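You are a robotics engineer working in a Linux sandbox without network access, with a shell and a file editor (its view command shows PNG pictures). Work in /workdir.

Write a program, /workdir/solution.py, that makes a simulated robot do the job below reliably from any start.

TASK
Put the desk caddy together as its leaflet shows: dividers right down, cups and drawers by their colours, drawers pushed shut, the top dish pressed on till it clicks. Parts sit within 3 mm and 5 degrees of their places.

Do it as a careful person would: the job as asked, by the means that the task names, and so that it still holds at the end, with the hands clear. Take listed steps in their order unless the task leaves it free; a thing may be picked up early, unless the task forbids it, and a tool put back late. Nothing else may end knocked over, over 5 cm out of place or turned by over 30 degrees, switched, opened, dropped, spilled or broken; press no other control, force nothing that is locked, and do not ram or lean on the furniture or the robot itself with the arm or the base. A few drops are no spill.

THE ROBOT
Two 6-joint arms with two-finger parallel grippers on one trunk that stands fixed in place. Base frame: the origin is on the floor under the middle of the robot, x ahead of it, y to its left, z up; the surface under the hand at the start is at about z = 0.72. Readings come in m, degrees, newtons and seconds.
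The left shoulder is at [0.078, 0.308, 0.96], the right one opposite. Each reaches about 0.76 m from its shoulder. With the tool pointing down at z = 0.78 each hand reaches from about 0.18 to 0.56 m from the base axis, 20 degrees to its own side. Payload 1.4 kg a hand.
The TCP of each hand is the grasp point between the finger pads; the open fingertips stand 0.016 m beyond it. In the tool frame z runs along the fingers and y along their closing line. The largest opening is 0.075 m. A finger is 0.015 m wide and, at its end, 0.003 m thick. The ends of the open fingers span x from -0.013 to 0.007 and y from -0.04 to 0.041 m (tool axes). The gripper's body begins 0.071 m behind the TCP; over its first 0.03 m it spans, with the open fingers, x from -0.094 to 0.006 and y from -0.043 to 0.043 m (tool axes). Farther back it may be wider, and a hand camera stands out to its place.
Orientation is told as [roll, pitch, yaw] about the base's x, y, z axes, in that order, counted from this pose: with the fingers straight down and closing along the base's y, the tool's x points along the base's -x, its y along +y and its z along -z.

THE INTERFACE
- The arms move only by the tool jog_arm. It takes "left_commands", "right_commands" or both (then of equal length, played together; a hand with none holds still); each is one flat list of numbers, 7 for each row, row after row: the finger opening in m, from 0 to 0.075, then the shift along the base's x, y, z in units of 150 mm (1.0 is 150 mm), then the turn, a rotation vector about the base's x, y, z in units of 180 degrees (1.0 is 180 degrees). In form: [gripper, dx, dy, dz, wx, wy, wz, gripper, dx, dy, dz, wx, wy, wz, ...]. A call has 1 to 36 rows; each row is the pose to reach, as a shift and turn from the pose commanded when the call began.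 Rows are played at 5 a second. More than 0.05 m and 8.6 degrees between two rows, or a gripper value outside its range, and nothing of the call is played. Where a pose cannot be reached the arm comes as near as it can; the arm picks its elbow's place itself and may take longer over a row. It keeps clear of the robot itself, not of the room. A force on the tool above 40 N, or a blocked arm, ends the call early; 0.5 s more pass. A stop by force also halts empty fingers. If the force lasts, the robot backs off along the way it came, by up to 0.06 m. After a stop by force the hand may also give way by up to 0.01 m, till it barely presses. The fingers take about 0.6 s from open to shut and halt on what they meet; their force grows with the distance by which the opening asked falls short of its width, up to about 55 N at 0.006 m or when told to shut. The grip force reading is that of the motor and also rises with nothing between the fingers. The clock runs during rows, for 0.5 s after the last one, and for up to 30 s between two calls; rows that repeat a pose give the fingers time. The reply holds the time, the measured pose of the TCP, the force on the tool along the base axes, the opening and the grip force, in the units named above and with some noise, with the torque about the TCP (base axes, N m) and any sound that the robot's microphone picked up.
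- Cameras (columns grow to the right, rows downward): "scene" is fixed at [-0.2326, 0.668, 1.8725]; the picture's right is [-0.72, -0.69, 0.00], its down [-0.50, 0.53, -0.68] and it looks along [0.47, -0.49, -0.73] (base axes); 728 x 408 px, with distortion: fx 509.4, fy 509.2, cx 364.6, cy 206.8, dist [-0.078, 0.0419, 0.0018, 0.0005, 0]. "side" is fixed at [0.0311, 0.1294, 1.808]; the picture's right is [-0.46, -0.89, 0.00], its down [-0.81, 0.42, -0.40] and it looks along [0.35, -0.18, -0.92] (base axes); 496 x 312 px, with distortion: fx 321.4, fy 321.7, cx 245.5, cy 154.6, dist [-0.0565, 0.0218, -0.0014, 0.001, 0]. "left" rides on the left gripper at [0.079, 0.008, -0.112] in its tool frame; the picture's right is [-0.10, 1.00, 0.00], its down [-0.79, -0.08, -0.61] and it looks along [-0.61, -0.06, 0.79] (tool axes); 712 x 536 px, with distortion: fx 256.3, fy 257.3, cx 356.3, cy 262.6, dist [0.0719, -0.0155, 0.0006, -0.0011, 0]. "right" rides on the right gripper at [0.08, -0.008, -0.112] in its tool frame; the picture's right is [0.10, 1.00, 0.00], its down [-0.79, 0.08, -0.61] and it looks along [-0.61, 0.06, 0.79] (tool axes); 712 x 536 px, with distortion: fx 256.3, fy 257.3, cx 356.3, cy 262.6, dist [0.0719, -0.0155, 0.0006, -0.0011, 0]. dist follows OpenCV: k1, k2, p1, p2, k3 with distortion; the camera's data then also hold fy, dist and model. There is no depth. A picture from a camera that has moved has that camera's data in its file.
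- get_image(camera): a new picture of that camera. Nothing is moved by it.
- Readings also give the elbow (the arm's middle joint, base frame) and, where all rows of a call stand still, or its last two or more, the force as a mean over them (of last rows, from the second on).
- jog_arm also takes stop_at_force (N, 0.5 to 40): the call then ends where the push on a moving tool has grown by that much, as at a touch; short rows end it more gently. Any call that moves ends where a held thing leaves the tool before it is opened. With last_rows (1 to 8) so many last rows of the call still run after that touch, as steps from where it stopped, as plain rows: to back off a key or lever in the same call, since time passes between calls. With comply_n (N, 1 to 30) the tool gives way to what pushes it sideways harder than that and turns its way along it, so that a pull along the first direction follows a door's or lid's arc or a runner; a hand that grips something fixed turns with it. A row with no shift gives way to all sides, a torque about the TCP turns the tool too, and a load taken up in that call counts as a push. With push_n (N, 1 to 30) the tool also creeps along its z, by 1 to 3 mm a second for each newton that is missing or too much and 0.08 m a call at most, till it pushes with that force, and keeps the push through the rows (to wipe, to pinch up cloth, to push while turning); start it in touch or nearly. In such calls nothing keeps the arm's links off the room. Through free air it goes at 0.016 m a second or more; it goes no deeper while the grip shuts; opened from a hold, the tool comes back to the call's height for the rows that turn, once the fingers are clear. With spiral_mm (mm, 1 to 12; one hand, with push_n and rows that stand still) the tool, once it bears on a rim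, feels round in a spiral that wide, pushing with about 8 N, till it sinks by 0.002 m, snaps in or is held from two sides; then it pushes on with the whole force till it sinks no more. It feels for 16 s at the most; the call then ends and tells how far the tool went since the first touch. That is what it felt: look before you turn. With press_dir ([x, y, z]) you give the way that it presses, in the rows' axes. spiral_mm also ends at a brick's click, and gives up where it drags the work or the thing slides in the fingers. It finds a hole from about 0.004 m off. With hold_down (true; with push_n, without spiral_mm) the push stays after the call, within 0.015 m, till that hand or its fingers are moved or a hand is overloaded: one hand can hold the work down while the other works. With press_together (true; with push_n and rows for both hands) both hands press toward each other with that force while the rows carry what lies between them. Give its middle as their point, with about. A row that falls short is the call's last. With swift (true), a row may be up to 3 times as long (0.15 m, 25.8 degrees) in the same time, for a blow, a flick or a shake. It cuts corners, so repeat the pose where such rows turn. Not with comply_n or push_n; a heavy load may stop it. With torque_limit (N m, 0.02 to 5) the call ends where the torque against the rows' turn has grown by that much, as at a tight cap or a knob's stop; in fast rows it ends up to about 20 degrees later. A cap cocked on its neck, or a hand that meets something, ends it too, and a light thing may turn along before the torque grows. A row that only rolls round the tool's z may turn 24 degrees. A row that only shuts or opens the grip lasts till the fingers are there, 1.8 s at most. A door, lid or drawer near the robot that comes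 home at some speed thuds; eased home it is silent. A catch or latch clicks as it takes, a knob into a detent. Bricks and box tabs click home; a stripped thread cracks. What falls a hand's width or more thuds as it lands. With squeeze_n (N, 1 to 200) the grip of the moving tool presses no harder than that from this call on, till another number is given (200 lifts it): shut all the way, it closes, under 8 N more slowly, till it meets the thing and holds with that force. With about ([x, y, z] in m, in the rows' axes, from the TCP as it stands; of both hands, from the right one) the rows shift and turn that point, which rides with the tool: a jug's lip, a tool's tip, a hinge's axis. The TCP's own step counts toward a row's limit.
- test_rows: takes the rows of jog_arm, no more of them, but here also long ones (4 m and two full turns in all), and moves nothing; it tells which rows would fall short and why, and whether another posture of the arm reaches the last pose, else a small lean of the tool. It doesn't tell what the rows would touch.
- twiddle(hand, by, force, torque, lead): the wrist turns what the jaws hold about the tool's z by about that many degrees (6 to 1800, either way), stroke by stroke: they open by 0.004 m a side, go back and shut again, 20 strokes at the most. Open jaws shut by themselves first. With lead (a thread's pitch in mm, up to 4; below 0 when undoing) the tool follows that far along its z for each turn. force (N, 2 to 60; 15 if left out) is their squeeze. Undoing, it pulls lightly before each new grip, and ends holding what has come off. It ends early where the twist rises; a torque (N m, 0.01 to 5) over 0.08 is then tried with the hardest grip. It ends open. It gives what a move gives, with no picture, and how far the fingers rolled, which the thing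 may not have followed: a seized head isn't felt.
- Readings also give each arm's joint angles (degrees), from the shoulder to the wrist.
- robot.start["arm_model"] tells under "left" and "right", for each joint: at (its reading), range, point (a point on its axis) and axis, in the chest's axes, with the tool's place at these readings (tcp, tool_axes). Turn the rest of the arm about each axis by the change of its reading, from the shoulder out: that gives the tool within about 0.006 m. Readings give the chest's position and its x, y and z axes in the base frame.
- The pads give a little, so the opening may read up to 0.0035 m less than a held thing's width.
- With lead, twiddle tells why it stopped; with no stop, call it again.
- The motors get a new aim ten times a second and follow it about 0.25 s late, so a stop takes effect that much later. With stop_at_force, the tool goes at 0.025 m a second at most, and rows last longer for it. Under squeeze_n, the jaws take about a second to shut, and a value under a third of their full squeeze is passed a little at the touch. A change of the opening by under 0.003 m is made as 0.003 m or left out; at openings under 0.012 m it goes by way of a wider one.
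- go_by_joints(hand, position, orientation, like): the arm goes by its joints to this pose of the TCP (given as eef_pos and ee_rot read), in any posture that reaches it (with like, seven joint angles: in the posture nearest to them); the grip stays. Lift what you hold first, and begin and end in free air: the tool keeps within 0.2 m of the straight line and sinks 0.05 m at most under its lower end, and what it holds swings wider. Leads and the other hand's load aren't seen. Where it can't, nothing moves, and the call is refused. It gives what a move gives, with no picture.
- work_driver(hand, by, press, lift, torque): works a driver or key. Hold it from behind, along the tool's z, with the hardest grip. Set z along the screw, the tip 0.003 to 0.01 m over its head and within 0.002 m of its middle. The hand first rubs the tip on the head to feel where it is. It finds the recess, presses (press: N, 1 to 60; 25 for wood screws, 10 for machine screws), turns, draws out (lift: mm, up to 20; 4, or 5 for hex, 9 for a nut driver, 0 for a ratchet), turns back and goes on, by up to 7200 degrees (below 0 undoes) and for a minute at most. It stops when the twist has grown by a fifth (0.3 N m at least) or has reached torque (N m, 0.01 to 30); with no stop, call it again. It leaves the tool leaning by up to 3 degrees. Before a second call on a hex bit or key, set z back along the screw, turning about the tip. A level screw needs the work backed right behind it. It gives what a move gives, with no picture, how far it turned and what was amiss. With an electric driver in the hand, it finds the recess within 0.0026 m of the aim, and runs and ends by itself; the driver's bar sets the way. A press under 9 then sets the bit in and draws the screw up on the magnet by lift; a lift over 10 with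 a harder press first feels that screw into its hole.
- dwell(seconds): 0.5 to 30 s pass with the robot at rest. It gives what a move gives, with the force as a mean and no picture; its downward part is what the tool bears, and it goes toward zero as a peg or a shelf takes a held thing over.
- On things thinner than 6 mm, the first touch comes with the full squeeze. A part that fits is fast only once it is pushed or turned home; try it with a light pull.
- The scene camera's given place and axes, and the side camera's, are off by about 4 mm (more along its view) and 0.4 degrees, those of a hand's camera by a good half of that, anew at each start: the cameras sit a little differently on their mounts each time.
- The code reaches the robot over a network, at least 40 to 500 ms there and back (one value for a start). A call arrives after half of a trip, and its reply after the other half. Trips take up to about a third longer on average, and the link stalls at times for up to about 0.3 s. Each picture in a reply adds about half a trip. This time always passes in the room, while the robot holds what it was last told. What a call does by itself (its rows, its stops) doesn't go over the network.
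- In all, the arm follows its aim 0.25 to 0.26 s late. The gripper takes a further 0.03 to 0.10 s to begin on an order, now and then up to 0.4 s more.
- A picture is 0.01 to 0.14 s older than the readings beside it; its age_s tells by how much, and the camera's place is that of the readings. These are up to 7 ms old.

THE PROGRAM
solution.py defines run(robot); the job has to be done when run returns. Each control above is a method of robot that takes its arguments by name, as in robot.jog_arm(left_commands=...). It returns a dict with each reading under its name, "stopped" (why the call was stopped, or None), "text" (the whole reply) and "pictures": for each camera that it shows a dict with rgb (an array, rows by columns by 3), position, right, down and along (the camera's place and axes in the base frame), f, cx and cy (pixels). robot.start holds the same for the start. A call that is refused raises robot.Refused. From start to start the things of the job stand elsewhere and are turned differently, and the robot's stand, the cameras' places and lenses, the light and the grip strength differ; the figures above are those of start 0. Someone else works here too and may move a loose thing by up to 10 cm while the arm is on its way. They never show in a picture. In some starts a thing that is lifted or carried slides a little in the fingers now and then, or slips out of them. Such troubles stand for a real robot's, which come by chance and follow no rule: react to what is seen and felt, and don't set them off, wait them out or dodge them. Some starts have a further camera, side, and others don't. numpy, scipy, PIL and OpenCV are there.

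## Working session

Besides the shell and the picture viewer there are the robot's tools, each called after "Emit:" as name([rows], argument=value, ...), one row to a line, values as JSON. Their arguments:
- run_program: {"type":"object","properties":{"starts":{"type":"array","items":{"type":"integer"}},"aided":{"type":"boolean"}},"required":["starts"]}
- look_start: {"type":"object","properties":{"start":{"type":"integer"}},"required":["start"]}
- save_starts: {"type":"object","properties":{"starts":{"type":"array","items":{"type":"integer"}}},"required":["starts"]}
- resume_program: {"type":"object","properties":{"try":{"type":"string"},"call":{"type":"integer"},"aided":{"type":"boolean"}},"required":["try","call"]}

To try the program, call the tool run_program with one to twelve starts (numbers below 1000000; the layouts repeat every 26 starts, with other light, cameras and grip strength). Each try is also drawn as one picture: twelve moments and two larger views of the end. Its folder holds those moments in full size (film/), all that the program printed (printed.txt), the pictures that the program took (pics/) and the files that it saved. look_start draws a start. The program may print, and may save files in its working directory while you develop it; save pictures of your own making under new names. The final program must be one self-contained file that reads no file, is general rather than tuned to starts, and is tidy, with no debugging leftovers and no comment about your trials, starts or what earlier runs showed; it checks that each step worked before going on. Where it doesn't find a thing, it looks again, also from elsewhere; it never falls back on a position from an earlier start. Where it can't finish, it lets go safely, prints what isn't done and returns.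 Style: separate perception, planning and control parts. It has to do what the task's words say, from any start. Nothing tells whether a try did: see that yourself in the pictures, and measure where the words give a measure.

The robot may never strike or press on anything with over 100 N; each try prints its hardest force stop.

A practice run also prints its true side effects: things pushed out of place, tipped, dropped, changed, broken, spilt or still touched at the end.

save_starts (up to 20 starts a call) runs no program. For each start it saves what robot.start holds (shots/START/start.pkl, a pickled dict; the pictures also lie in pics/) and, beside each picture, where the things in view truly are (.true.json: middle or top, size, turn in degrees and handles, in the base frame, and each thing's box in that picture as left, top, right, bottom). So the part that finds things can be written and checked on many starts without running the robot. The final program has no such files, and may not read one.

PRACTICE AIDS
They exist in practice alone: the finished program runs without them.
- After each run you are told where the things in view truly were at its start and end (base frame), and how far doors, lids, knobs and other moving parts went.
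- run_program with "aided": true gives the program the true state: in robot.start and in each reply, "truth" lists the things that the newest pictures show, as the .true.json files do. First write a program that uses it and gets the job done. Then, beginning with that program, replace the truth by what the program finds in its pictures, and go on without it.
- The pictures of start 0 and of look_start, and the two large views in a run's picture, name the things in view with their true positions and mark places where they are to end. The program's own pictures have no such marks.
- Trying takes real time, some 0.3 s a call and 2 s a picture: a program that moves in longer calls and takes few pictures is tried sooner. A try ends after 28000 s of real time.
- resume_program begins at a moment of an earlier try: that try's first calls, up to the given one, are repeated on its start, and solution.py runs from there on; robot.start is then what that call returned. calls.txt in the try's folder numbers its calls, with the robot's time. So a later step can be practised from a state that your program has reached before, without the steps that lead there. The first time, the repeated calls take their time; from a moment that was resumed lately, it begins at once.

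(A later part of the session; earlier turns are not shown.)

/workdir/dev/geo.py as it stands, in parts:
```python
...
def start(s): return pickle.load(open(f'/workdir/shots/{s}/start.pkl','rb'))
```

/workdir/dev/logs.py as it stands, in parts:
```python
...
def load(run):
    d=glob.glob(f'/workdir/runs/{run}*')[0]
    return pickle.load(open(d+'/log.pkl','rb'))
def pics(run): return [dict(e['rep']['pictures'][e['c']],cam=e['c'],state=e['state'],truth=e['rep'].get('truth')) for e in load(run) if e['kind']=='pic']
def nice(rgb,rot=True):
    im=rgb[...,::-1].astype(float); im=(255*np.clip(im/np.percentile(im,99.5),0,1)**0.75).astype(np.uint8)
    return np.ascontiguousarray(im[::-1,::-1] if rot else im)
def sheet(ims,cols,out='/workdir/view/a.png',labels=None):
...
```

```bash
cd /workdir; ls -la . dev runs | head -100; cat dev/base1.py
```

```text
.:
total 44
drwxr-xr-x  8 agent agent 4096 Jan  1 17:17 .
drwxr-xr-x 22 root  root  4096 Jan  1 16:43 ..
drwxr-xr-x  2 agent agent 4096 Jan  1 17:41 dev
drwxr-xr-x  2 agent agent 4096 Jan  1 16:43 pics
drwxr-xr-x  9 agent agent 4096 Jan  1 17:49 runs
drwxr-xr-x 28 agent agent 4096 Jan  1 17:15 shots
-rw-r--r--  1 agent agent 5880 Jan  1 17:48 solution.py
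drwxr-xr-x  3 agent agent 4096 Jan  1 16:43 start0
-rw-r--r--  1 agent agent  558 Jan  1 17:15 tools_summary.py
drwxr-xr-x  2 agent agent 4096 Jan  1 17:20 view

dev:
total 92
drwxr-xr-x 2 agent agent 4096 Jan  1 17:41 .
drwxr-xr-x 8 agent agent 4096 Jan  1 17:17 ..
-rw-r--r-- 1 agent agent 1341 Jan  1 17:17 base0.py
-rw-r--r-- 1 agent agent 3814 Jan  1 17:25 base1.py
-rw-r--r-- 1 agent agent 4219 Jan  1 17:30 body005.pkl
-rw-r--r-- 1 agent agent 1744 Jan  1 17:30 bundle.py
-rw-r--r-- 1 agent agent 3686 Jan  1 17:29 cams005.pkl
-rw-r--r-- 1 agent agent 2296 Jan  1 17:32 drw005.pkl
-rw-r--r-- 1 agent agent 7351 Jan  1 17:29 edge0.py
-rw-r--r-- 1 agent agent 1093 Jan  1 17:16 geo.py
-rw-r--r-- 1 agent agent 1793 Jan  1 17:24 kin.py
-rw-r--r-- 1 agent agent  982 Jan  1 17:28 logs.py
-rw-r--r-- 1 agent agent 2198 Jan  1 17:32 models0.py
-rw-r--r-- 1 agent agent  799 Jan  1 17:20 mont.py
-rw-r--r-- 1 agent agent  719 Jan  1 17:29 t1.py
-rw-r--r-- 1 agent agent  929 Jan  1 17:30 t2.py
-rw-r--r-- 1 agent agent 1959 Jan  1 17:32 t3.py
-rw-r--r-- 1 agent agent 1538 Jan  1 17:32 t4.py
-rw-r--r-- 1 agent agent 1600 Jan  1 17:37 t5.py
-rw-r--r-- 1 agent agent 1400 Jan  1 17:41 t6.py
-rw-r--r-- 1 agent agent 3073 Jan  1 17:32 tray005.pkl

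runs:
total 36
drwxr-xr-x 9 agent agent 4096 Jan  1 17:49 .
drwxr-xr-x 8 agent agent 4096 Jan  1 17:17 ..
drwxr-xr-x 3 agent agent 4096 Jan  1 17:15 003_start2
drwxr-xr-x 4 agent agent 4096 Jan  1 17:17 004_start5
drwxr-xr-x 4 agent agent 4096 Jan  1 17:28 005_start5
drwxr-xr-x 4 agent agent 4096 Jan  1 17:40 006_start5
drwxr-xr-x 4 agent agent 4096 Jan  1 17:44 007_start5
drwxr-xr-x 4 agent agent 4096 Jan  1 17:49 008_start2
drwxr-xr-x 4 agent agent 4096 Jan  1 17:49 008_start7
import numpy as np, pickle, time
from scipy.spatial.transform import Rotation as Rot
np.set_printoptions(precision=4,suppress=True,linewidth=200)
R0=np.diag([-1.,1,-1])
def rpy(r): return Rot.from_euler('xyz',r,degrees=True).as_matrix()@R0
def torpy(R): return Rot.from_matrix(R@R0).as_euler('xyz',degrees=True)
def T(R,p):
    M=np.eye(4); M[:3,:3]=R; M[:3,3]=p; return M
def Rx(a): c,s=np.cos(a),np.sin(a); return np.array([[1,0,0],[0,c,-s],[0,s,c]])
def Ry(a): c,s=np.cos(a),np.sin(a); return np.array([[c,0,s],[0,1,0],[-s,0,c]])
def Rz(a): c,s=np.cos(a),np.sin(a); return np.array([[c,-s,0],[s,c,0],[0,0,1]])
L1=.264;L2=np.hypot(.245,.06);BEND=np.arctan2(.06,.245);L3=.074;TOOL=np.array([.044,0,.1662])
LIM=np.radians([[-140,140],[-88,118],[-76,85],[-88,88],[-88,88],[-118,118]])
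def base(h): return np.array([.06,.3 if h=='left' else -.3,.96])
def fk(q,h):
    A=Rz(q[0]); p=base(h)+A@[.02,0,0]
    p=p+A@Ry(q[1])@[0,0,L1]; p=p+A@Ry(q[1]+q[2])@[.245,0,.06]
    B=A@Ry(q[1]+q[2]+q[3]); p=p+B@[L3,0,0]
    R=B@Rz(q[4])@Rx(q[5])@Ry(np.pi/2)@Rz(0)
    return T(R,p+R@TOOL)
def ik(M,h):
    R=M[:3,:3]; W=M[:3,3]-R@TOOL-base(h); a=np.arctan2(W[1],W[0])
    Q=Rz(-a)@R@Ry(-np.pi/2)
    pitch=np.arctan2(-Q[2,0],Q[0,0]); q5=np.arcsin(Q[1,0]); q6=np.arctan2(-Q[1,2],Q[1,1])
    r=np.hypot(W[0],W[1])-.02-L3*np.cos(pitch); z=W[2]+L3*np.sin(pitch); d=np.hypot(r,z)
    if d>L1+L2: return None
    e=np.arccos((d*d-L1*L1-L2*L2)/(2*L1*L2)); q2=np.arctan2(r,z)-np.arctan2(L2*np.sin(e),L1+L2*np.cos(e))
    q3=e-np.pi/2+BEND
    q=np.array([a,q2,q3,pitch-q2-q3,q5,q6])
    return q if (q>=LIM[:,0]).all() and (q<=LIM[:,1]).all() else None
class Rig:
    def __init__(s,robot):
        s.r=robot; s.last=robot.start; s.log=[dict(kind='start',rep=robot.start)]; s.grip={h:s.last[h+'_opening'] for h in('left','right')}
        s.grip={h:min(.075,v) for h,v in s.grip.items()}
        s.cmd={h:s.pose(h) for h in('left','right')}
    def pose(s,h): return T(rpy(s.last[h+'_ee_rot']),s.last[h+'_eef_pos'])
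    def q(s,h): return ik(s.pose(h),h)
    def note(s,h,tag):
        r=s.last; s.log.append(dict(kind='move',h=h,cmd=s.cmd[h].copy(),rep=r,tag=tag))
        ex=[l for l in r['text'].split('\n') if not l.startswith(('left_','right_','chest','t:','left joints','right joints'))]
        if tag!='quiet' or ex: print(tag,h,s.cmd[h][:3,3],'->',r[h+'_eef_pos'],r[h+'_ee_rot'],r[h+'_ft_force'],r[h+'_opening'],r[h+'_grip_force'],r['stopped'],'t',r['t'],ex)
    def byjoints(s,h,M):
        s.last=s.r.go_by_joints(hand=h,position=[float(v) for v in M[:3,3]],orientation=[float(v) for v in torpy(M[:3,:3])]); s.cmd[h]=M; s.note(h,'byjoints')
    def rows(s,h,Ms,g=None,tag='rows',**kw):
        g=s.grip[h] if g is None else g; s.grip[h]=g
        for i in range(0,len(Ms),36):
            C=s.cmd[h]; rows=[]
            for M in Ms[i:i+36]: rows+=[g,*((M[:3,3]-C[:3,3])/.15),*(Rot.from_matrix(M[:3,:3]@C[:3,:3].T).as_rotvec()/np.pi)]
            s.last=s.r.jog_arm(**{h+'_commands':[float(v) for v in rows]},**kw); s.cmd[h]=Ms[i:i+36][-1]
        s.note(h,tag); return s.last
    def line(s,A,B,step=.03,astep=7):
        d=B[:3,3]-A[:3,3]; w=Rot.from_matrix(B[:3,:3]@A[:3,:3].T).as_rotvec()
        n=int(max(1,np.ceil(np.linalg.norm(d)/step),np.ceil(np.degrees(np.linalg.norm(w))/astep)))
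        return [T(Rot.from_rotvec(w*i/n).as_matrix()@A[:3,:3],A[:3,3]+d*i/n) for i in range(1,n+1)]
    def goto(s,h,M,g=None,step=.03,astep=7,hold=1,tag='goto',**kw):
        Ms=s.line(s.cmd[h],M,step,astep)
        if any(ik(m,h) is None for m in Ms): print('UNREACHABLE',M[:3,3],torpy(M[:3,:3])); return None
        return s.rows(h,Ms+[M]*hold,g,tag,**kw)
    def pic(s,c):
        r=s.r.get_image(camera=c); s.log.append(dict(kind='pic',c=c,rep=r,state=s.last)); return r
    def save(s): pickle.dump(s.log,open('log.pkl','wb'))
```

```bash
cd /workdir/dev; cat edge0.py; cat models0.py; cat logs.py; cat geo.py
```

```text
import numpy as np, cv2
from scipy.spatial.transform import Rotation as Rot
from scipy.optimize import least_squares
def T(R,p):
    M=np.eye(4); M[:3,:3]=R; M[:3,3]=p; return M
def Rz(a): c,s=np.cos(a),np.sin(a); return np.array([[c,-s,0],[s,c,0],[0,0,1]])
def xf(M,X): return X@M[:3,:3].T+M[:3,3]
def prism(poly,axis,lo,hi):
    a,b=[i for i in range(3) if i!=axis]; n=len(poly); V=np.zeros((2*n,3))
    V[:,[a,b]]=np.tile(np.array(poly,float),(2,1)); V[:n,axis]=lo; V[n:,axis]=hi
    return V/1000
def box(x0,x1,y0,y1,z0,z1): return prism([(x0,y0),(x1,y0),(x1,y1),(x0,y1)],2,z0,z1)
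def planes(V):
    n=len(V)//2; c=V.mean(0); out=[]
    for tri in [(0,1,2),(n,n+1,n+2)]+[(i,(i+1)%n,i+n) for i in range(n)]:
        N=np.cross(V[tri[1]]-V[tri[0]],V[tri[2]]-V[tri[0]]); N/=np.linalg.norm(N)
        if N@(c-V[tri[0]])>0: N=-N
        out.append([*N,N@V[tri[0]]])
    return np.array(out)
class Shape:
    def __init__(s,solids,step=.002):
        s.V=np.vstack(solids); pl=[planes(V) for V in solids]; m=max(len(p) for p in pl)
        s.P=np.array([np.vstack([p]+[p[:1]]*(m-len(p))) for p in pl])
        I=[];o=0
        for V in solids:
            n=len(V)//2
            for a,b in [(i,(i+1)%n) for i in range(n)]+[(i+n,(i+1)%n+n) for i in range(n)]+[(i,i+n) for i in range(n)]:
                L=np.linalg.norm(V[a]-V[b]); k=int(L/step)
                I+=[(a+o,b+o,(j+.5)/k) for j in range(k)]
            o+=len(V)
        I=np.array(I); s.a=I[:,0].astype(int); s.b=I[:,1].astype(int); s.t=I[:,2:]
        X=s.pts(s.V); D=s.V[s.b]-s.V[s.a]; D/=np.linalg.norm(D,axis=1)[:,None]
        u=np.cross(D,[.31,.52,.79]); u/=np.linalg.norm(u,axis=1)[:,None]; v=np.cross(D,u)
        ang=np.arange(36)*np.pi/18+.05
        fill=np.mean([s.inside(X+1e-4*(np.cos(t)*u+np.sin(t)*v)) for t in ang],0)
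        keep=(np.abs(fill-.5)>.07)&(fill<.93)
        key=np.round(np.c_[X/(step*.9)*np.abs(D)+X/2e-4*(1-np.abs(D)),D*D*3]).astype(int)
        first=np.zeros(len(X),bool); first[np.unique(key,axis=0,return_index=True)[1]]=True; keep&=first
        s.a,s.b,s.t,s.X,s.D,s.convex=s.a[keep],s.b[keep],s.t[keep],X[keep],D[keep],fill[keep]<.5
    def pts(s,V): return V[s.a]*(1-s.t)+V[s.b]*s.t
    def inside(s,X): return (np.einsum('nk,spk->nsp',X,s.P[...,:3])<=s.P[...,3]).all(2).any(1)
    def cast(s,o,d):
        num=s.P[...,3]-s.P[...,:3]@o; den=(d@s.P[...,:3].reshape(-1,3).T).reshape(len(d),*num.shape)
        den[np.abs(den)<1e-12]=1e-12; t=num/den
        tin=np.where(den<0,t,-np.inf); k=tin.argmax(2); tin=tin.max(2); tout=np.where(den>0,t,np.inf).min(2)
        tin[(tin>tout)|(tin<0)]=np.inf; j=tin.argmin(1); r=np.arange(len(d))
        return tin[r,j],s.P[j,k[r,j],:3]
def campose(p):
    R=np.array([p['right'],p['down'],p['along']],float).T; u,_,v=np.linalg.svd(R); return T(u@v,p['position'])
def project(p,Xc):
    z=np.maximum(Xc[:,2],1e-3); x=Xc[:,0]/z; y=Xc[:,1]/z; k1,k2,p1,p2,k3=p['dist']; r2=np.minimum(x*x+y*y,4); g=1+r2*(k1+r2*(k2+r2*k3))
    return np.c_[p['cx']+p['f']*(x*g+2*p1*x*y+p2*(r2+2*x*x)),p['cy']+p['fy']*(y*g+p1*(r2+2*y*y)+2*p2*x*y)]
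def delta(v): return T(Rot.from_rotvec(v[3:6]).as_matrix(),v[:3])
def visible(p,C,items,k,mask=None):
    sh,M=items[k]; X=xf(M,sh.X); Ci=np.linalg.inv(C); Xc=xf(Ci,X); uv=project(p,Xc); H,W=p['rgb'].shape[:2]
    ok=(Xc[:,2]>.02)&(uv[:,0]>6)&(uv[:,0]<W-7)&(uv[:,1]>6)&(uv[:,1]<H-7)
    if mask is not None: ok[ok]=~mask[uv[ok,1].astype(int),uv[ok,0].astype(int)]
    idx=np.flatnonzero(ok)
    for s2,M2 in items:
        if not len(idx): break
        Mi=np.linalg.inv(M2); o=xf(Mi,C[:3,3]); d=xf(Mi,X[idx])-o; L=np.linalg.norm(d,axis=1)
        t,_=s2.cast(o,d/L[:,None]); idx=idx[t>L-3e-4]
    tu=project(p,xf(Ci,X[idx]+1e-3*sh.D[idx]@M[:3,:3].T))-uv[idx]; tu/=np.linalg.norm(tu,axis=1)[:,None]+1e-9
    return idx,uv[idx],np.c_[-tu[:,1],tu[:,0]]
def profile(img,uv,n,r,h=.5):
    s=np.arange(-r-h,r+h*1.01,h); t=np.c_[n[:,1],-n[:,0]]; out=0
    for a in(-1.5,0,1.5):
        q=((uv+a*t)[:,None,:]+s[None,:,None]*n[:,None,:]).astype(np.float32)
        out=out+cv2.remap(img,q[...,0],q[...,1],cv2.INTER_CUBIC,borderMode=cv2.BORDER_REPLICATE)/3
    g=(out[:,2:]-out[:,:-2])/(2*h)
    return s[1:-1],g
def search(img,uv,n,r,sig):
    s,g=profile(img,uv,n,r); m=np.linalg.norm(g,axis=2)
    pk=np.zeros_like(m,bool); pk[:,1:-1]=(m[:,1:-1]>=m[:,:-2])&(m[:,1:-1]>m[:,2:])
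    sc=np.where(pk,m*np.exp(-.5*(s/sig)**2),0); j=np.clip(sc.argmax(1),1,len(s)-2); i=np.arange(len(uv))
    a,b,c=m[i,j-1],m[i,j],m[i,j+1]; off=s[j]+.5*np.clip(.5*(a-c)/np.minimum(a-2*b+c,-1e-6),-.5,.5)
    return off,np.where(sc.max(1)>0,b,0)
def prep(p,sig=.7):
    im=p['rgb'].astype(np.float32); im/=np.percentile(im,90); return cv2.GaussianBlur(im,(0,0),sig)
def grip_mask(p):
    m=np.zeros(p['rgb'].shape[:2],np.uint8)
    o=-38 if p['cam']=='left' else 0
    pts=np.array([(285,212),(300,212),(306,345),(412,345),(414,212),(436,212),(585,350),(470,536),(250,536),(130,350)])
    cv2.fillPoly(m,[pts],1); return m>0
def coarse(p,C,items,ks,mask,R=40):
    img=prep(p,1.5); gx=cv2.Sobel(img,-1,1,0)/8; gy=cv2.Sobel(img,-1,0,1)/8; best=(-1,)
    H,W=img.shape[:2]
    for roll in np.radians(np.arange(-6,6.1,1.5)):
      for ax in np.radians([-6,-3,0,3,6]):
       for ay in np.radians([-6,-3,0,3,6]):
        C2=C@delta([0,0,0,ax,ay,roll])
        if roll==np.radians(-6) and ax==ay==np.radians(-6): vis=[visible(p,C,items,k,mask) for k in ks]; X=np.vstack([xf(items[k][1],items[k][0].X[v[0]]) for k,v in zip(ks,vis)])[::5]; n=np.vstack([v[2] for v in vis])[::5]
        uv=project(p,xf(np.linalg.inv(C2),X)); d=np.array([(a,b) for a in range(-6,7,3) for b in range(-6,7,3)])
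        q=np.round(uv[None]+d[:,None]).astype(int); ok=(q[...,0]>=0)&(q[...,0]<W)&(q[...,1]>=0)&(q[...,1]<H); u=q[...,0].clip(0,W-1); v=q[...,1].clip(0,H-1)
        r=np.linalg.norm(gx[v,u]*n[None,:,0,None]+gy[v,u]*n[None,:,1,None],axis=2)*ok*~mask[v,u]
        sc=np.sqrt(r).sum(1); j=sc.argmax()
        if sc[j]>best[0]: best=(sc[j],C2@delta([0,0,0,d[j,1]/280,-d[j,0]/280,0]))
    return best[1]
def assoc(p,img,C,items,k,mask,r,sig,thr=.015):
    idx,uv,n=visible(p,C,items,k,mask)
    if not len(idx): return idx,uv,n,np.zeros(0)
    off,m=search(img,uv,n,r,sig); ok=m>thr
    return idx[ok],(uv+off[:,None]*n)[ok],n[ok],np.sqrt(np.minimum(m[ok],.08)/.08)
def refine(p,C,items,ks,mask,sched=((10,6),(8,4),(5,3),(4,2),(3,1.5),(3,1.2))):
    img=prep(p); C0=C
    for r,sig in sched:
        A=[assoc(p,img,C,items,k,mask,r,sig) for k in ks]
        X=np.vstack([xf(items[k][1],items[k][0].X[a[0]]) for k,a in zip(ks,A)]); q,n,w=[np.concatenate([a[i] for a in A]) for i in(1,2,3)]
        f=lambda v:((project(p,xf(np.linalg.inv(C@delta(v)),X))-q)*n).sum(1)*w
        res=least_squares(f,np.zeros(6),loss='cauchy',f_scale=sig/3,x_scale=[1e-3]*3+[4e-3]*3); C=C@delta(res.x)
    return C,np.median(np.abs(res.fun/w)),len(w)
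def draw(p,C,items,mask=None,s=2,ks=None):
    im=p['rgb'][...,::-1].astype(float); im=(255*np.clip(im/np.percentile(im,99.5),0,1)**0.75).astype(np.uint8)
    im=cv2.resize(im,None,fx=s,fy=s,interpolation=cv2.INTER_CUBIC)
    for k in (ks if ks is not None else range(len(items))):
        _,uv,_=visible(p,C,items,k,mask)
        for u in np.round((uv+.5)*s-.5).astype(int): im[u[1]:u[1]+1+(s>2),u[0]:u[0]+1+(s>2)]=[(0,0,255),(255,0,255),(0,255,255)][k%3]
    return np.ascontiguousarray(im[::-1,::-1])
from edge0 import *
BODY=dict(t=2.5,tf=2.5,fl=3,xt=-60,xi=-62.5,hf=40,hr=72,s1=30.5,s1t=33,s2=60.5,s2t=63,r0=90.5,r1=93,ya=-19.5,yb=19.5,gap=2.0,rw=4.5,rd=4,ha=35,hb=48)
def body(t,tf,fl,xt,xi,hf,hr,s1,s1t,s2,s2t,r0,r1,ya,yb,gap,rw,rd,ha,hb):
    e=60-tf
    S=[box(-120,120,-60,60,0,fl),box(-120,-120+t,-60,60,fl,100),box(xi,xt,-60,60,fl,100),box(-120+t,xi,e,60,fl,100),box(-120+t,xi,-60,-e,r1,100),
       box(-120+t,xi,-60,e,s1,s1t),box(-120+t,xi,-60,e,s2,s2t),box(-120+t,xi,-60,e,r0,r1),
       box(xt,120-t,-60,-e,fl,hf),box(xt,120-t,e,60,fl,hr),prism([(-60,fl),(60,fl),(60,hr),(-60,hf)],0,120-t,120)]
    for y,h in((ya,ha),(yb,hb)):
        for x0,x1 in((xt,xt+rd),(120-t-rd,120-t)):
            S+=[box(x0,x1,y-rw,y-gap,fl,h),box(x0,x1,y+gap,y+rw,fl,h)]
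    return S
def truthpose(t): return T(Rz(np.radians(t['yaw'])),[*t['centre'][:2],t['foot_top_z'][0]])
BODY=dict(t=3,tf=3,fl=4,xt=-60,xi=-63,hf=42,hr=78,s1=31,s1t=34,s2=61,s2t=64,r0=91,r1=94,ya=-19,yb=19,gap=1.9,rw=5,rd=4,ha=44,hb=60)
def longdiv(H,sz,sx,sw,ch,L=88,t=1.5):
    a,b=sx-sw,sx+sw
    return [box(-L,L,-t,t,0,sz),prism([(-L,sz),(-b,sz),(-b,H-ch),(-b-ch,H),(-L,H)],1,-t,t),prism([(L,sz),(b,sz),(b,H-ch),(b+ch,H),(L,H)],1,-t,t),
            prism([(-a,sz),(a,sz),(a,H-ch),(a-ch,H),(-a+ch,H),(-a,H-ch)],1,-t,t)]
def cross(h0,h1,za,zb,sy,sw,L=56.5,t=1.5):
    top=lambda y:h0+(h1-h0)*(y+L)/2/L
    ys=[-L,-sy-sw,-sy+sw,sy-sw,sy+sw,L]; zs=[0,za,0,zb,0]
    return [prism([(ys[i],zs[i]),(ys[i+1],zs[i]),(ys[i+1],top(ys[i+1])),(ys[i],top(ys[i]))],0,-t,t) for i in range(5)]
def tub(a,y0,y1,H,t,fl,tf=None):
    tf=t if tf is None else tf
    return [box(-a,a,y0,y1,0,fl),box(-a,-a+t,y0,y1,fl,H),box(a-t,a,y0,y1,fl,H),box(-a+t,a-t,y0,y0+tf,fl,H),box(-a+t,a-t,y1-t,y1,fl,H)]
def tray(a,b,H,t,fl): return tub(a,-b,b,H,t,fl)
def pl(x,y,z=0,yaw=0): return T(Rz(np.radians(yaw)),np.array([x,y,z])/1000)
def rtub(a,b,H,t,fl,c,a0=None,b0=None):
    o=[(-a+c,-b),(a-c,-b),(a,-b+c),(a,b-c),(a-c,b),(-a+c,b),(-a,b-c),(-a,-b+c)]
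    a,b,c=a-t,b-t,max(c-.586*t,.3)
    n=[(-a+c,-b),(a-c,-b),(a,-b+c),(a,b-c),(a-c,b),(-a+c,b),(-a,b-c),(-a,-b+c)]
    return [prism(o,2,0,fl)]+[prism([o[i],o[(i+1)%8],n[(i+1)%8],n[i]],2,fl,H) for i in range(8)]
import pickle,glob,numpy as np,cv2
def load(run):
    d=glob.glob(f'/workdir/runs/{run}*')[0]
    return pickle.load(open(d+'/log.pkl','rb'))
def pics(run): return [dict(e['rep']['pictures'][e['c']],cam=e['c'],state=e['state'],truth=e['rep'].get('truth')) for e in load(run) if e['kind']=='pic']
def nice(rgb,rot=True):
    im=rgb[...,::-1].astype(float); im=(255*np.clip(im/np.percentile(im,99.5),0,1)**0.75).astype(np.uint8)
    return np.ascontiguousarray(im[::-1,::-1] if rot else im)
def sheet(ims,cols,out='/workdir/view/a.png',labels=None):
    ims=[i.copy() for i in ims]
    if labels is not None:
        for i,l in zip(ims,labels): cv2.putText(i,str(l),(3,14),0,.5,(0,255,255),1)
    H=max(i.shape[0] for i in ims);W=max(i.shape[1] for i in ims)
    ims=[np.pad(i,((0,H-i.shape[0]),(0,W-i.shape[1]),(0,0))) for i in ims]
    while len(ims)%cols: ims.append(np.zeros_like(ims[0]))
    cv2.imwrite(out,np.vstack([np.hstack(ims[i:i+cols]) for i in range(0,len(ims),cols)]))
import numpy as np, cv2, pickle, json
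from scipy.spatial.transform import Rotation as Rot
def camK(p):
    return np.array([[p['f'],0,p['cx']],[0,p.get('fy',p['f']),p['cy']],[0,0,1.]]), np.array(p.get('dist',[0]*5),float)
def camR(p):
    R=np.array([p['right'],p['down'],p['along']],float).T
    u,_,v=np.linalg.svd(R); return u@v
def ray(p,uv):
    K,D=camK(p)
    n=cv2.undistortPointsIter(np.array(uv,float).reshape(-1,1,2),K,D,None,None,(3,50,1e-9)).reshape(-1,2)
    return np.c_[n,np.ones(len(n))]@camR(p).T
def onz(p,uv,z):
    d=ray(p,uv); o=np.array(p['position']); return o+d*((z-o[2])/d[:,2])[:,None]
def proj(p,X):
    K,D=camK(p); Xc=(np.array(X,float).reshape(-1,3)-np.array(p['position']))@camR(p)
    return cv2.projectPoints(Xc,np.zeros(3),np.zeros(3),K,D)[0].reshape(-1,2)
def tri(ps,uvs):
    A=np.zeros((3,3));b=np.zeros(3)
    for p,uv in zip(ps,uvs):
        d=ray(p,[uv])[0]; d/=np.linalg.norm(d); M=np.eye(3)-np.outer(d,d); A+=M; b+=M@np.array(p['position'])
    return np.linalg.solve(A,b)
def start(s): return pickle.load(open(f'/workdir/shots/{s}/start.pkl','rb'))
```

```bash
cd /workdir; cat solution.py | sed -n 60,120p; ls shots/0 shots/0/pics start0/pics runs/007_start5; python3 -c "
import pickle,json
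s=pickle.load(open('shots/0/start.pkl','rb'))
for k,v in s.items():
    if k=='pictures': print({c:{a:(b if a!='rgb' else b.shape) for a,b in p.items()} for c,p in v.items()})
    else: print(k,v)
"; cat shots/0/pics/*scene*.true.json | head -c 6000
```

```text
        r=s.r.get_image(camera=c); s.log.append(dict(kind='pic',c=c,rep=r,state=s.last)); return r
    def save(s): pickle.dump(s.log,open('log.pkl','wb'))
def P(x,y,z,tilt,yaw,roll=0): return T(rpy([roll,-tilt,yaw]),[x,y,z])
def jq(g,h):
    a=np.array(g.last[h+'_joint angles']); return np.radians([a[0],a[1],a[3]-90,a[4],90-a[5],a[6]])
def run(robot):
    g=Rig(robot); h='right'; rng=np.random.default_rng(0)
    g.byjoints('left',P(.30,.35,1.0,5,0)); g.byjoints(h,P(.45,-.09,.88,20,70))
    q0=ik(g.cmd[h],h); EK=np.radians([.17,.6,.35,.3,.3,.15]); out=[]
    def go(qs): g.rows(h,[fk(q,h) for q in qs],tag='quiet')
    for mode in 'ABCDEFG':
        E=[]
        for k in range(14):
            q=g.q(h); qs=q0+np.radians(rng.uniform(-.7,.7,6)); s=np.sign(qs-q)
            if mode=='A': go([qs+s*EK]*2)
            if mode=='B': go([qs-s*EK-s*np.radians(.8)]*2+[qs+s*EK-s*np.radians(.8)*(1-i/3) for i in(1,2,3)]+[qs+s*EK])
            if mode=='C': go([qs+s*EK*4*(1-i/10)*(-1)**i for i in range(11)])
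            if mode=='D': go([qs+s*EK*2.6*(1-i/16)*(-1)**(i//2) for i in range(17)])
            if mode=='E':
                m=np.array([0,0,0,1,1,1]); qs=np.where(m,qs,q); go([qs+m*s*EK*4*(1-i/10)*(-1)**i for i in range(11)])
            if mode=='F': go([qs+s*EK*7*(1-i/20)*(-1)**i for i in range(21)])
            if mode=='G':
                qs=q0+np.radians(rng.uniform(1.5,3,6))*(-1)**k; s=np.sign(qs-q); go([q+(qs-q)*i/4+s*EK for i in(1,2,3,4,4)])
            E.append((g.q(h)-qs,s,qs-q,jq(g,h)-qs))
        E=np.array(E); d=np.degrees(E[:,0]); out.append(E)
        print(mode,'mean',d.mean(0).round(2),'along',(d*E[:,1]).mean(0).round(2),'sd',(d-d.mean(0)-(d*E[:,1]).mean(0)*E[:,1]).std(0).round(2))
    pickle.dump(out,open('fine.pkl','wb'))
    for x,z,tilt in((.30,.80,25),(.27,.80,30),(.27,.74,30),(.25,.80,30),(.27,.82,40),(.27,.74,45),(.23,.80,25)):
        g.byjoints(h,P(.35,-.35,.95,10,0)) if x==.30 else None
        C=g.cmd['left']; rows=[]
        for M in (P(.36,.05,.90,tilt,0),P(x,.05,z,tilt,0)): rows+=[.075,*((M[:3,3]-C[:3,3])/.15),*(Rot.from_matrix(M[:3,:3]@C[:3,:3].T).as_rotvec()/np.pi)]
        print(x,z,tilt,robot.test_rows(left_commands=[float(v) for v in rows])['text'][:250])
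runs/007_start5:
calls.txt
film
film.png
log.pkl
pics
printed.txt
solution.py

shots/0:
pics
start.pkl

shots/0/pics:
000_left.json
000_left.png
000_left.true.json
000_right.json
000_right.png
000_right.true.json
000_scene.json
000_scene.png
000_scene.true.json
000_side.json
000_side.png
000_side.true.json

start0/pics:
000_left.json
000_left.png
000_right.json
000_right.png
000_scene.json
000_scene.png
000_side.json
000_side.png
stopped None
text t: 0.0
left_eef_pos: [0.2912, 0.4171, 0.9633]
left_ee_rot: [0.6, 0.1, 0.1]
left_ft_force: [-0.1, 0.5, -0.4]
left_torque: [0.0, -0.01, 0.01]
left_opening: 0.075
left_grip_force: 0.2
left_joint angles: [-22.7, 5.9, 0.0, 102.3, 71.7, 90.6, -22.6]
left_elbow: [0.103, 0.3179, 1.223]
right_eef_pos: [0.3089, -0.245, 0.9973]
right_ee_rot: [0.6, -0.1, -0.1]
right_ft_force: [0.0, 0.1, 0.4]
right_torque: [0.01, 0.02, 0.0]
right_opening: 0.075
right_grip_force: 0.0
right_joint angles: [10.4, 5.5, 0.0, 94.9, 79.4, 89.5, 10.4]
right_elbow: [0.1039, -0.2921, 1.2231]
chest position: [-0.0001, -0.0002, 0.9602]
chest axes: [[1.0, -0.0002, 0.0], [0.0002, 1.0, 0.0], [0.0, 0.0, 1.0]]
t 0.0
left_eef_pos [0.2912, 0.4171, 0.9633]
left_ee_rot [0.6, 0.1, 0.1]
left_ft_force [-0.1, 0.5, -0.4]
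left_torque [0.0, -0.01, 0.01]
left_opening 0.075
left_grip_force 0.2
left_joint angles [-22.7, 5.9, 0.0, 102.3, 71.7, 90.6, -22.6]
left_elbow [0.103, 0.3179, 1.223]
right_eef_pos [0.3089, -0.245, 0.9973]
right_ee_rot [0.6, -0.1, -0.1]
right_ft_force [0.0, 0.1, 0.4]
right_torque [0.01, 0.02, 0.0]
right_opening 0.075
right_grip_force 0.0
right_joint angles [10.4, 5.5, 0.0, 94.9, 79.4, 89.5, 10.4]
right_elbow [0.1039, -0.2921, 1.2231]
chest position [-0.0001, -0.0002, 0.9602]
chest axes [[1.0, -0.0002, 0.0], [0.0002, 1.0, 0.0], [0.0, 0.0, 1.0]]
{'scene': {'position': array([-0.2326,  0.668 ,  1.8725]), 'right': array([-0.7225, -0.6913,  0.    ]), 'down': array([-0.5049,  0.5277, -0.6831]), 'along': array([ 0.4723, -0.4936, -0.7303]), 'f': 509.4, 'cx': 364.6, 'cy': 206.8, 'fy': 509.2, 'dist': array([-0.078 ,  0.0419,  0.0018,  0.0005,  0.    ]), 'model': 'radial', 'age_s': 0.113, 'rgb': (408, 728, 3)}, 'right': {'position': array([ 0.229 , -0.2543,  1.1095]), 'right': array([-0.0966,  0.9953,  0.0098]), 'down': array([0.7847, 0.0701, 0.6159]), 'along': array([ 0.6123,  0.0671, -0.7878]), 'f': 256.3, 'cx': 356.3, 'cy': 262.6, 'fy': 257.3, 'dist': array([ 0.0719, -0.0155,  0.0006, -0.0011,  0.    ]), 'model': 'radial', 'age_s': 0.108, 'rgb': (536, 712, 3)}, 'left': {'position': array([0.2108, 0.4243, 1.0751]), 'right': array([0.0956, 0.9954, 0.0117]), 'down': array([ 0.7875, -0.0828,  0.6107]), 'along': array([ 0.6088, -0.0491, -0.7918]), 'f': 256.3, 'cx': 356.3, 'cy': 262.6, 'fy': 257.3, 'dist': array([ 0.0719, -0.0155,  0.0006, -0.0011,  0.    ]), 'model': 'radial', 'age_s': 0.111, 'rgb': (536, 712, 3)}, 'side': {'position': array([0.0311, 0.1294, 1.808 ]), 'right': array([-0.4633, -0.8862,  0.    ]), 'down': array([-0.8128,  0.425 , -0.3984]), 'along': array([ 0.353 , -0.1846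, -0.9172]), 'f': 321.4, 'cx': 245.5, 'cy': 154.6, 'fy': 321.7, 'dist': array([-0.0565,  0.0218, -0.0014,  0.001 ,  0.    ]), 'model': 'radial', 'age_s': 0.087, 'rgb': (312, 496, 3)}}
arm_model {'left': {'at': [-22.74, 5.86, 0.0, 102.27, 71.75, 90.65, -22.62], 'range': [[-148.0, 173.0], [-88.0, 118.0], [0.0, 0.0], [2.0, 175.0], [-88.0, 88.0], [2.0, 178.0], [-118.0, 118.0]], 'point': [[0.06, 0.3, -0.0409], [0.0785, 0.3077, 0.0], [0.0785, 0.3077, 0.0], [0.1033, 0.3181, 0.2626], [0.3353, 0.4154, 0.2434], [0.3718, 0.4307, 0.1695], [0.3353, 0.4158, 0.1341]], 'axis': [[0.0, 0.0, -1.0], [-0.3866, 0.9223, 0.0], [0.0, 0.0, 0.0], [-0.3866, 0.9223, 0.0], [-0.3866, 0.9223, 0.0], [0.9222, 0.3866, 0.0023], [0.0023, -0.0113, 0.9999]], 'slides': [False, False, False, False, False, False, False], 'tcp': [0.291, 0.4172, 0.0032], 'tool_axes': [[-1.0, -0.0022, 0.0022], [-0.0021, 0.9999, 0.0113], [-0.0023, 0.0113, -0.9999]]}, 'right': {'at': [10.37, 5.46, 0.0, 94.91, 79.41, 89.46, 10.43], 'range': [[-148.0, 173.0], [-88.0, 118.0], [0.0, 0.0], [2.0, 175.0], [-88.0, 88.0], [2.0, 178.0], [-118.0, 118.0]], 'point': [[0.06, -0.3, -0.0409], [0.0797, -0.2964, 0.0], [0.0797, -0.2964, 0.0], [0.1044, -0.2918, 0.2628], [0.3521, -0.2465, 0.2777], [0.3912, -0.2394, 0.2039], [0.3524, -0.2461, 0.1684]], 'axis': [[0.0, 0.0, 1.0], [-0.18, 0.9837, 0.0], [0.0, 0.0, 0.0], [-0.18, 0.9837, 0.0], [-0.18, 0.9837, 0.0], [-0.9837, -0.18, -0.0038], [0.0021, 0.0099, -1.0]], 'slides': [False, False, False, False, False, False, False], 'tcp': [0.3087, -0.2448, 0.0373], 'tool_axes': [[-1.0, 0.0009, -0.0021], [0.0009, 1.0, 0.0099], [0.0021, 0.0099, -1.0]]}}
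{"time_s": 0.0, "things": [{"name": "caddy body", "centre": [0.562, -0.061, 0.77], "size": [0.24, 0.12, 0.1], "yaw": -96.0, "tilt": 0, "foot_top_z": [0.72, 0.82], "box": [292, 162, 381, 214]}, {"name": "low long divider", "centre": [0.542, -0.314, 0.751], "size": [0.176, 0.003, 0.054], "yaw": -91.0, "tilt": 0, "foot_top_z": [0.724, 0.778], "box": [380, 144, 417, 182]}, {"name": "tall long divider", "centre": [0.592, -0.315, 0.759], "size": [0.176, 0.003, 0.07], "yaw": -91.0, "tilt": 0, "foot_top_z": [0.724, 0.794], "box": [368, 134, 406, 175]}, {"name": "sloped cross divider", "centre": [0.451, -0.278, 0.762], "size": [0.003, 0.113, 0.076], "yaw": -91.0, "tilt": 0, "foot_top_z": [0.724, 0.8], "box": [399, 162, 428, 197]}, {"name": "sloped cross divider", "centre": [0.45, -0.348, 0.762], "size": [0.003, 0.113, 0.076], "yaw": -91.0, "tilt": 0, "foot_top_z": [0.724, 0.8], "box": [412, 151, 441, 183]}, {"name": "blue pen cup", "centre": [0.341, -0.266, 0.773], "size": [0.054, 0.034, 0.098], "yaw": -91.0, "tilt": 0, "foot_top_z": [0.724, 0.822], "box": [428, 178, 450, 214]}, {"name": "pink clip cup", "centre": [0.339, -0.356, 0.761], "size": [0.054, 0.034, 0.074], "yaw": -91.0, "tilt": 0, "foot_top_z": [0.724, 0.798], "box": [448, 169, 468, 198]}, {"name": "red caddy drawer", "centre": [0.364, 0.278, 0.737], "size": [0.053, 0.128, 0.026], "yaw": -93.0, "tilt": 0, "foot_top_z": [0.724, 0.75], "box": [278, 289, 319, 333]}, {"name": "yellow caddy drawer", "centre": [0.36, 0.192, 0.737], "size": [0.053, 0.128, 0.026], "yaw": -93.0, "tilt": 0, "foot_top_z": [0.724, 0.75], "box": [301, 271, 345, 312]}, {"name": "green caddy drawer", "centre": [0.519, 0.27, 0.737], "size": [0.053, 0.128, 0.026], "yaw": -93.0, "tilt": 0, "foot_top_z": [0.724, 0.75], "box": [253, 255, 282, 281]}, {"name":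 "caddy top dish", "centre": [0.518, 0.184, 0.735], "size": [0.053, 0.113, 0.022], "yaw": -93.0, "tilt": 0, "foot_top_z": [0.724, 0.746], "box": [267, 250, 307, 276]}, {"name": "caddy dividers tray", "centre": [0.462, -0.313, 0.729], "size": [0.2, 0.33, 0.018], "yaw": -91.0, "tilt": 0, "foot_top_z": [0.72, 0.738], "box": [362, 146, 475, 224]}, {"name": "caddy drawers tray", "centre": [0.438, 0.231, 0.725], "size": [0.2, 0.33, 0.011], "yaw": -93.0, "tilt": 0, "foot_top_z": [0.72, 0.731], "box": [251, 250, 350, 350]}, {"name": "packet of large gloves", "centre": [0.611, 0.442, 0.723], "corners": [[0.681, 0.356, 0.722], [0.681, 0.527, 0.722], [0.499, 0.534, 0.726], [0.498, 0.349, 0.721]], "top_z": 0.729, "own_corners": [[0.498, 0.349, 0.721], [0.613, 0.355, 0.72], [0.613, 0.53, 0.72], [0.499, 0.534, 0.726]], "lies_open": 0.75, "box": [149, 262, 227, 343]}]}
```

View /workdir/start0/pics/000_scene.png

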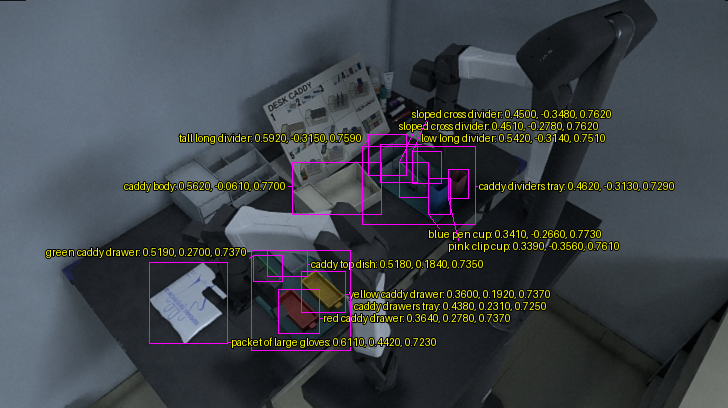

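```bash
cd /workdir/dev; python3 -c "
from logs import *
P=pics('005')
for i,p in enumerate(P): 
    h=p['cam']; s=p['state']
    print(i,h,s.get(h+'_eef_pos'),s.get(h+'_ee_rot'),s.get(h+'_opening'))
sheet([cv2.resize(nice(p['rgb']),None,fx=.4,fy=.4,interpolation=cv2.INTER_AREA) for p in P],7,labels=range(len(P)))
"
```

```text
0 right [0.4216, -0.2524, 0.9538] [-0.4, -20.9, 0.0] 0.0751
1 right [0.5208, -0.0708, 0.8643] [0.6, -20.4, -0.1] 0.0751
2 right [0.5399, -0.0684, 0.8527] [-0.3, -25.2, 9.8] 0.0751
3 right [0.5184, -0.0694, 0.8337] [0.1, -34.3, 29.6] 0.0751
4 right [0.5003, -0.0615, 0.8535] [-0.7, -25.1, 79.9] 0.0751
5 right [0.5027, -0.0124, 0.8524] [-0.6, -34.7, 80.1] 0.0751
6 right [0.5098, -0.0301, 0.8331] [0.4, -49.1, 69.7] 0.0751
7 right [0.5004, 0.061, 0.8649] [-0.2, -30.8, 70.5] 0.0751
8 right [0.499, 0.1185, 0.8609] [0.6, -38.9, 60.0] 0.0751
9 right [0.48, -0.1204, 0.8744] [0.6, -44.4, 79.5] 0.0751
10 right [0.4489, -0.2789, 0.9012] [0.3, -20.2, 0.5] 0.0751
11 right [0.4215, -0.3094, 0.8737] [-0.2, -11.0, -0.3] 0.0751
12 right [0.422, -0.2919, 0.8673] [0.0, -19.6, 59.4] 0.0751
13 right [0.4198, -0.3273, 0.8711] [0.5, -20.0, -59.5] 0.0751
14 right [0.4991, -0.2807, 0.8617] [-0.4, -30.0, 69.9] 0.0751
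15 right [0.5195, -0.2505, 0.8346] [0.4, -44.2, 59.8] 0.0751
16 right [0.5198, -0.3486, 0.8522] [0.8, -34.9, -60.2] 0.0751
17 right [0.5798, -0.2991, 0.833] [-0.2, -35.2, -0.3] 0.0751
18 right [0.6219, -0.2992, 0.8363] [0.0, -30.8, -0.1] 0.0751
19 right [0.6511, -0.2992, 0.8348] [0.1, -35.4, -0.1] 0.0751
20 right [0.6205, -0.2586, 0.8327] [0.2, -39.4, 39.5] 0.0751
21 right [0.3515, -0.3488, 0.9963] [0.5, -9.5, 0.4] 0.0751
22 left [0.4159, 0.2204, 0.901] [-0.3, -14.8, 0.2] 0.0751
23 left [0.4212, 0.2195, 0.7946] [0.4, -10.5, 0.0] 0.0751
24 left [0.398, 0.1803, 0.7862] [0.3, -33.9, -0.6] 0.0751
25 left [0.5706, 0.2086, 0.7947] [0.1, -20.9, 0.3] 0.0751
26 left [0.5491, 0.2104, 0.7844] [-0.3, -34.2, 0.4] 0.0751
27 left [0.5503, 0.2487, 0.8032] [-0.9, -35.0, 49.9] 0.0751
28 left [0.4004, 0.2019, 0.7955] [-0.2, -19.4, -59.2] 0.0751
29 left [0.3989, 0.2472, 0.8013] [-0.4, -20.0, 59.3] 0.0751
30 left [0.4508, 0.1525, 0.9009] [0.2, -25.5, -19.3] 0.0751
31 left [0.5519, 0.05, 0.8754] [-0.5, -25.4, -10.0] 0.0751
32 left [0.5205, 0.0511, 0.863] [-0.1, -29.1, -10.2] 0.0751
33 left [0.4999, 0.0501, 0.8635] [-0.3, -48.9, -9.7] 0.0751
34 left [0.4301, 0.0507, 0.8648] [0.5, -48.9, -10.7] 0.0751
35 left [0.4209, 0.0489, 0.8046] [-0.5, -55.2, -6.0] 0.0751
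36 left [0.4222, 0.0485, 0.7741] [-1.5, -62.2, -4.6] 0.0751
37 left [0.4272, 0.0503, 0.8729] [0.2, -39.0, -30.1] 0.0751
38 left [0.5013, -0.0009, 0.8746] [0.8, -25.4, -80.3] 0.0751
39 left [0.4993, -0.0887, 0.8628] [-0.4, -39.1, -60.0] 0.0751
40 left [0.5085, -0.0997, 0.8518] [-0.2, -49.2, -64.6] 0.0751
41 left [0.3494, 0.2982, 0.9952] [-0.2, -9.1, -0.2] 0.0751
```

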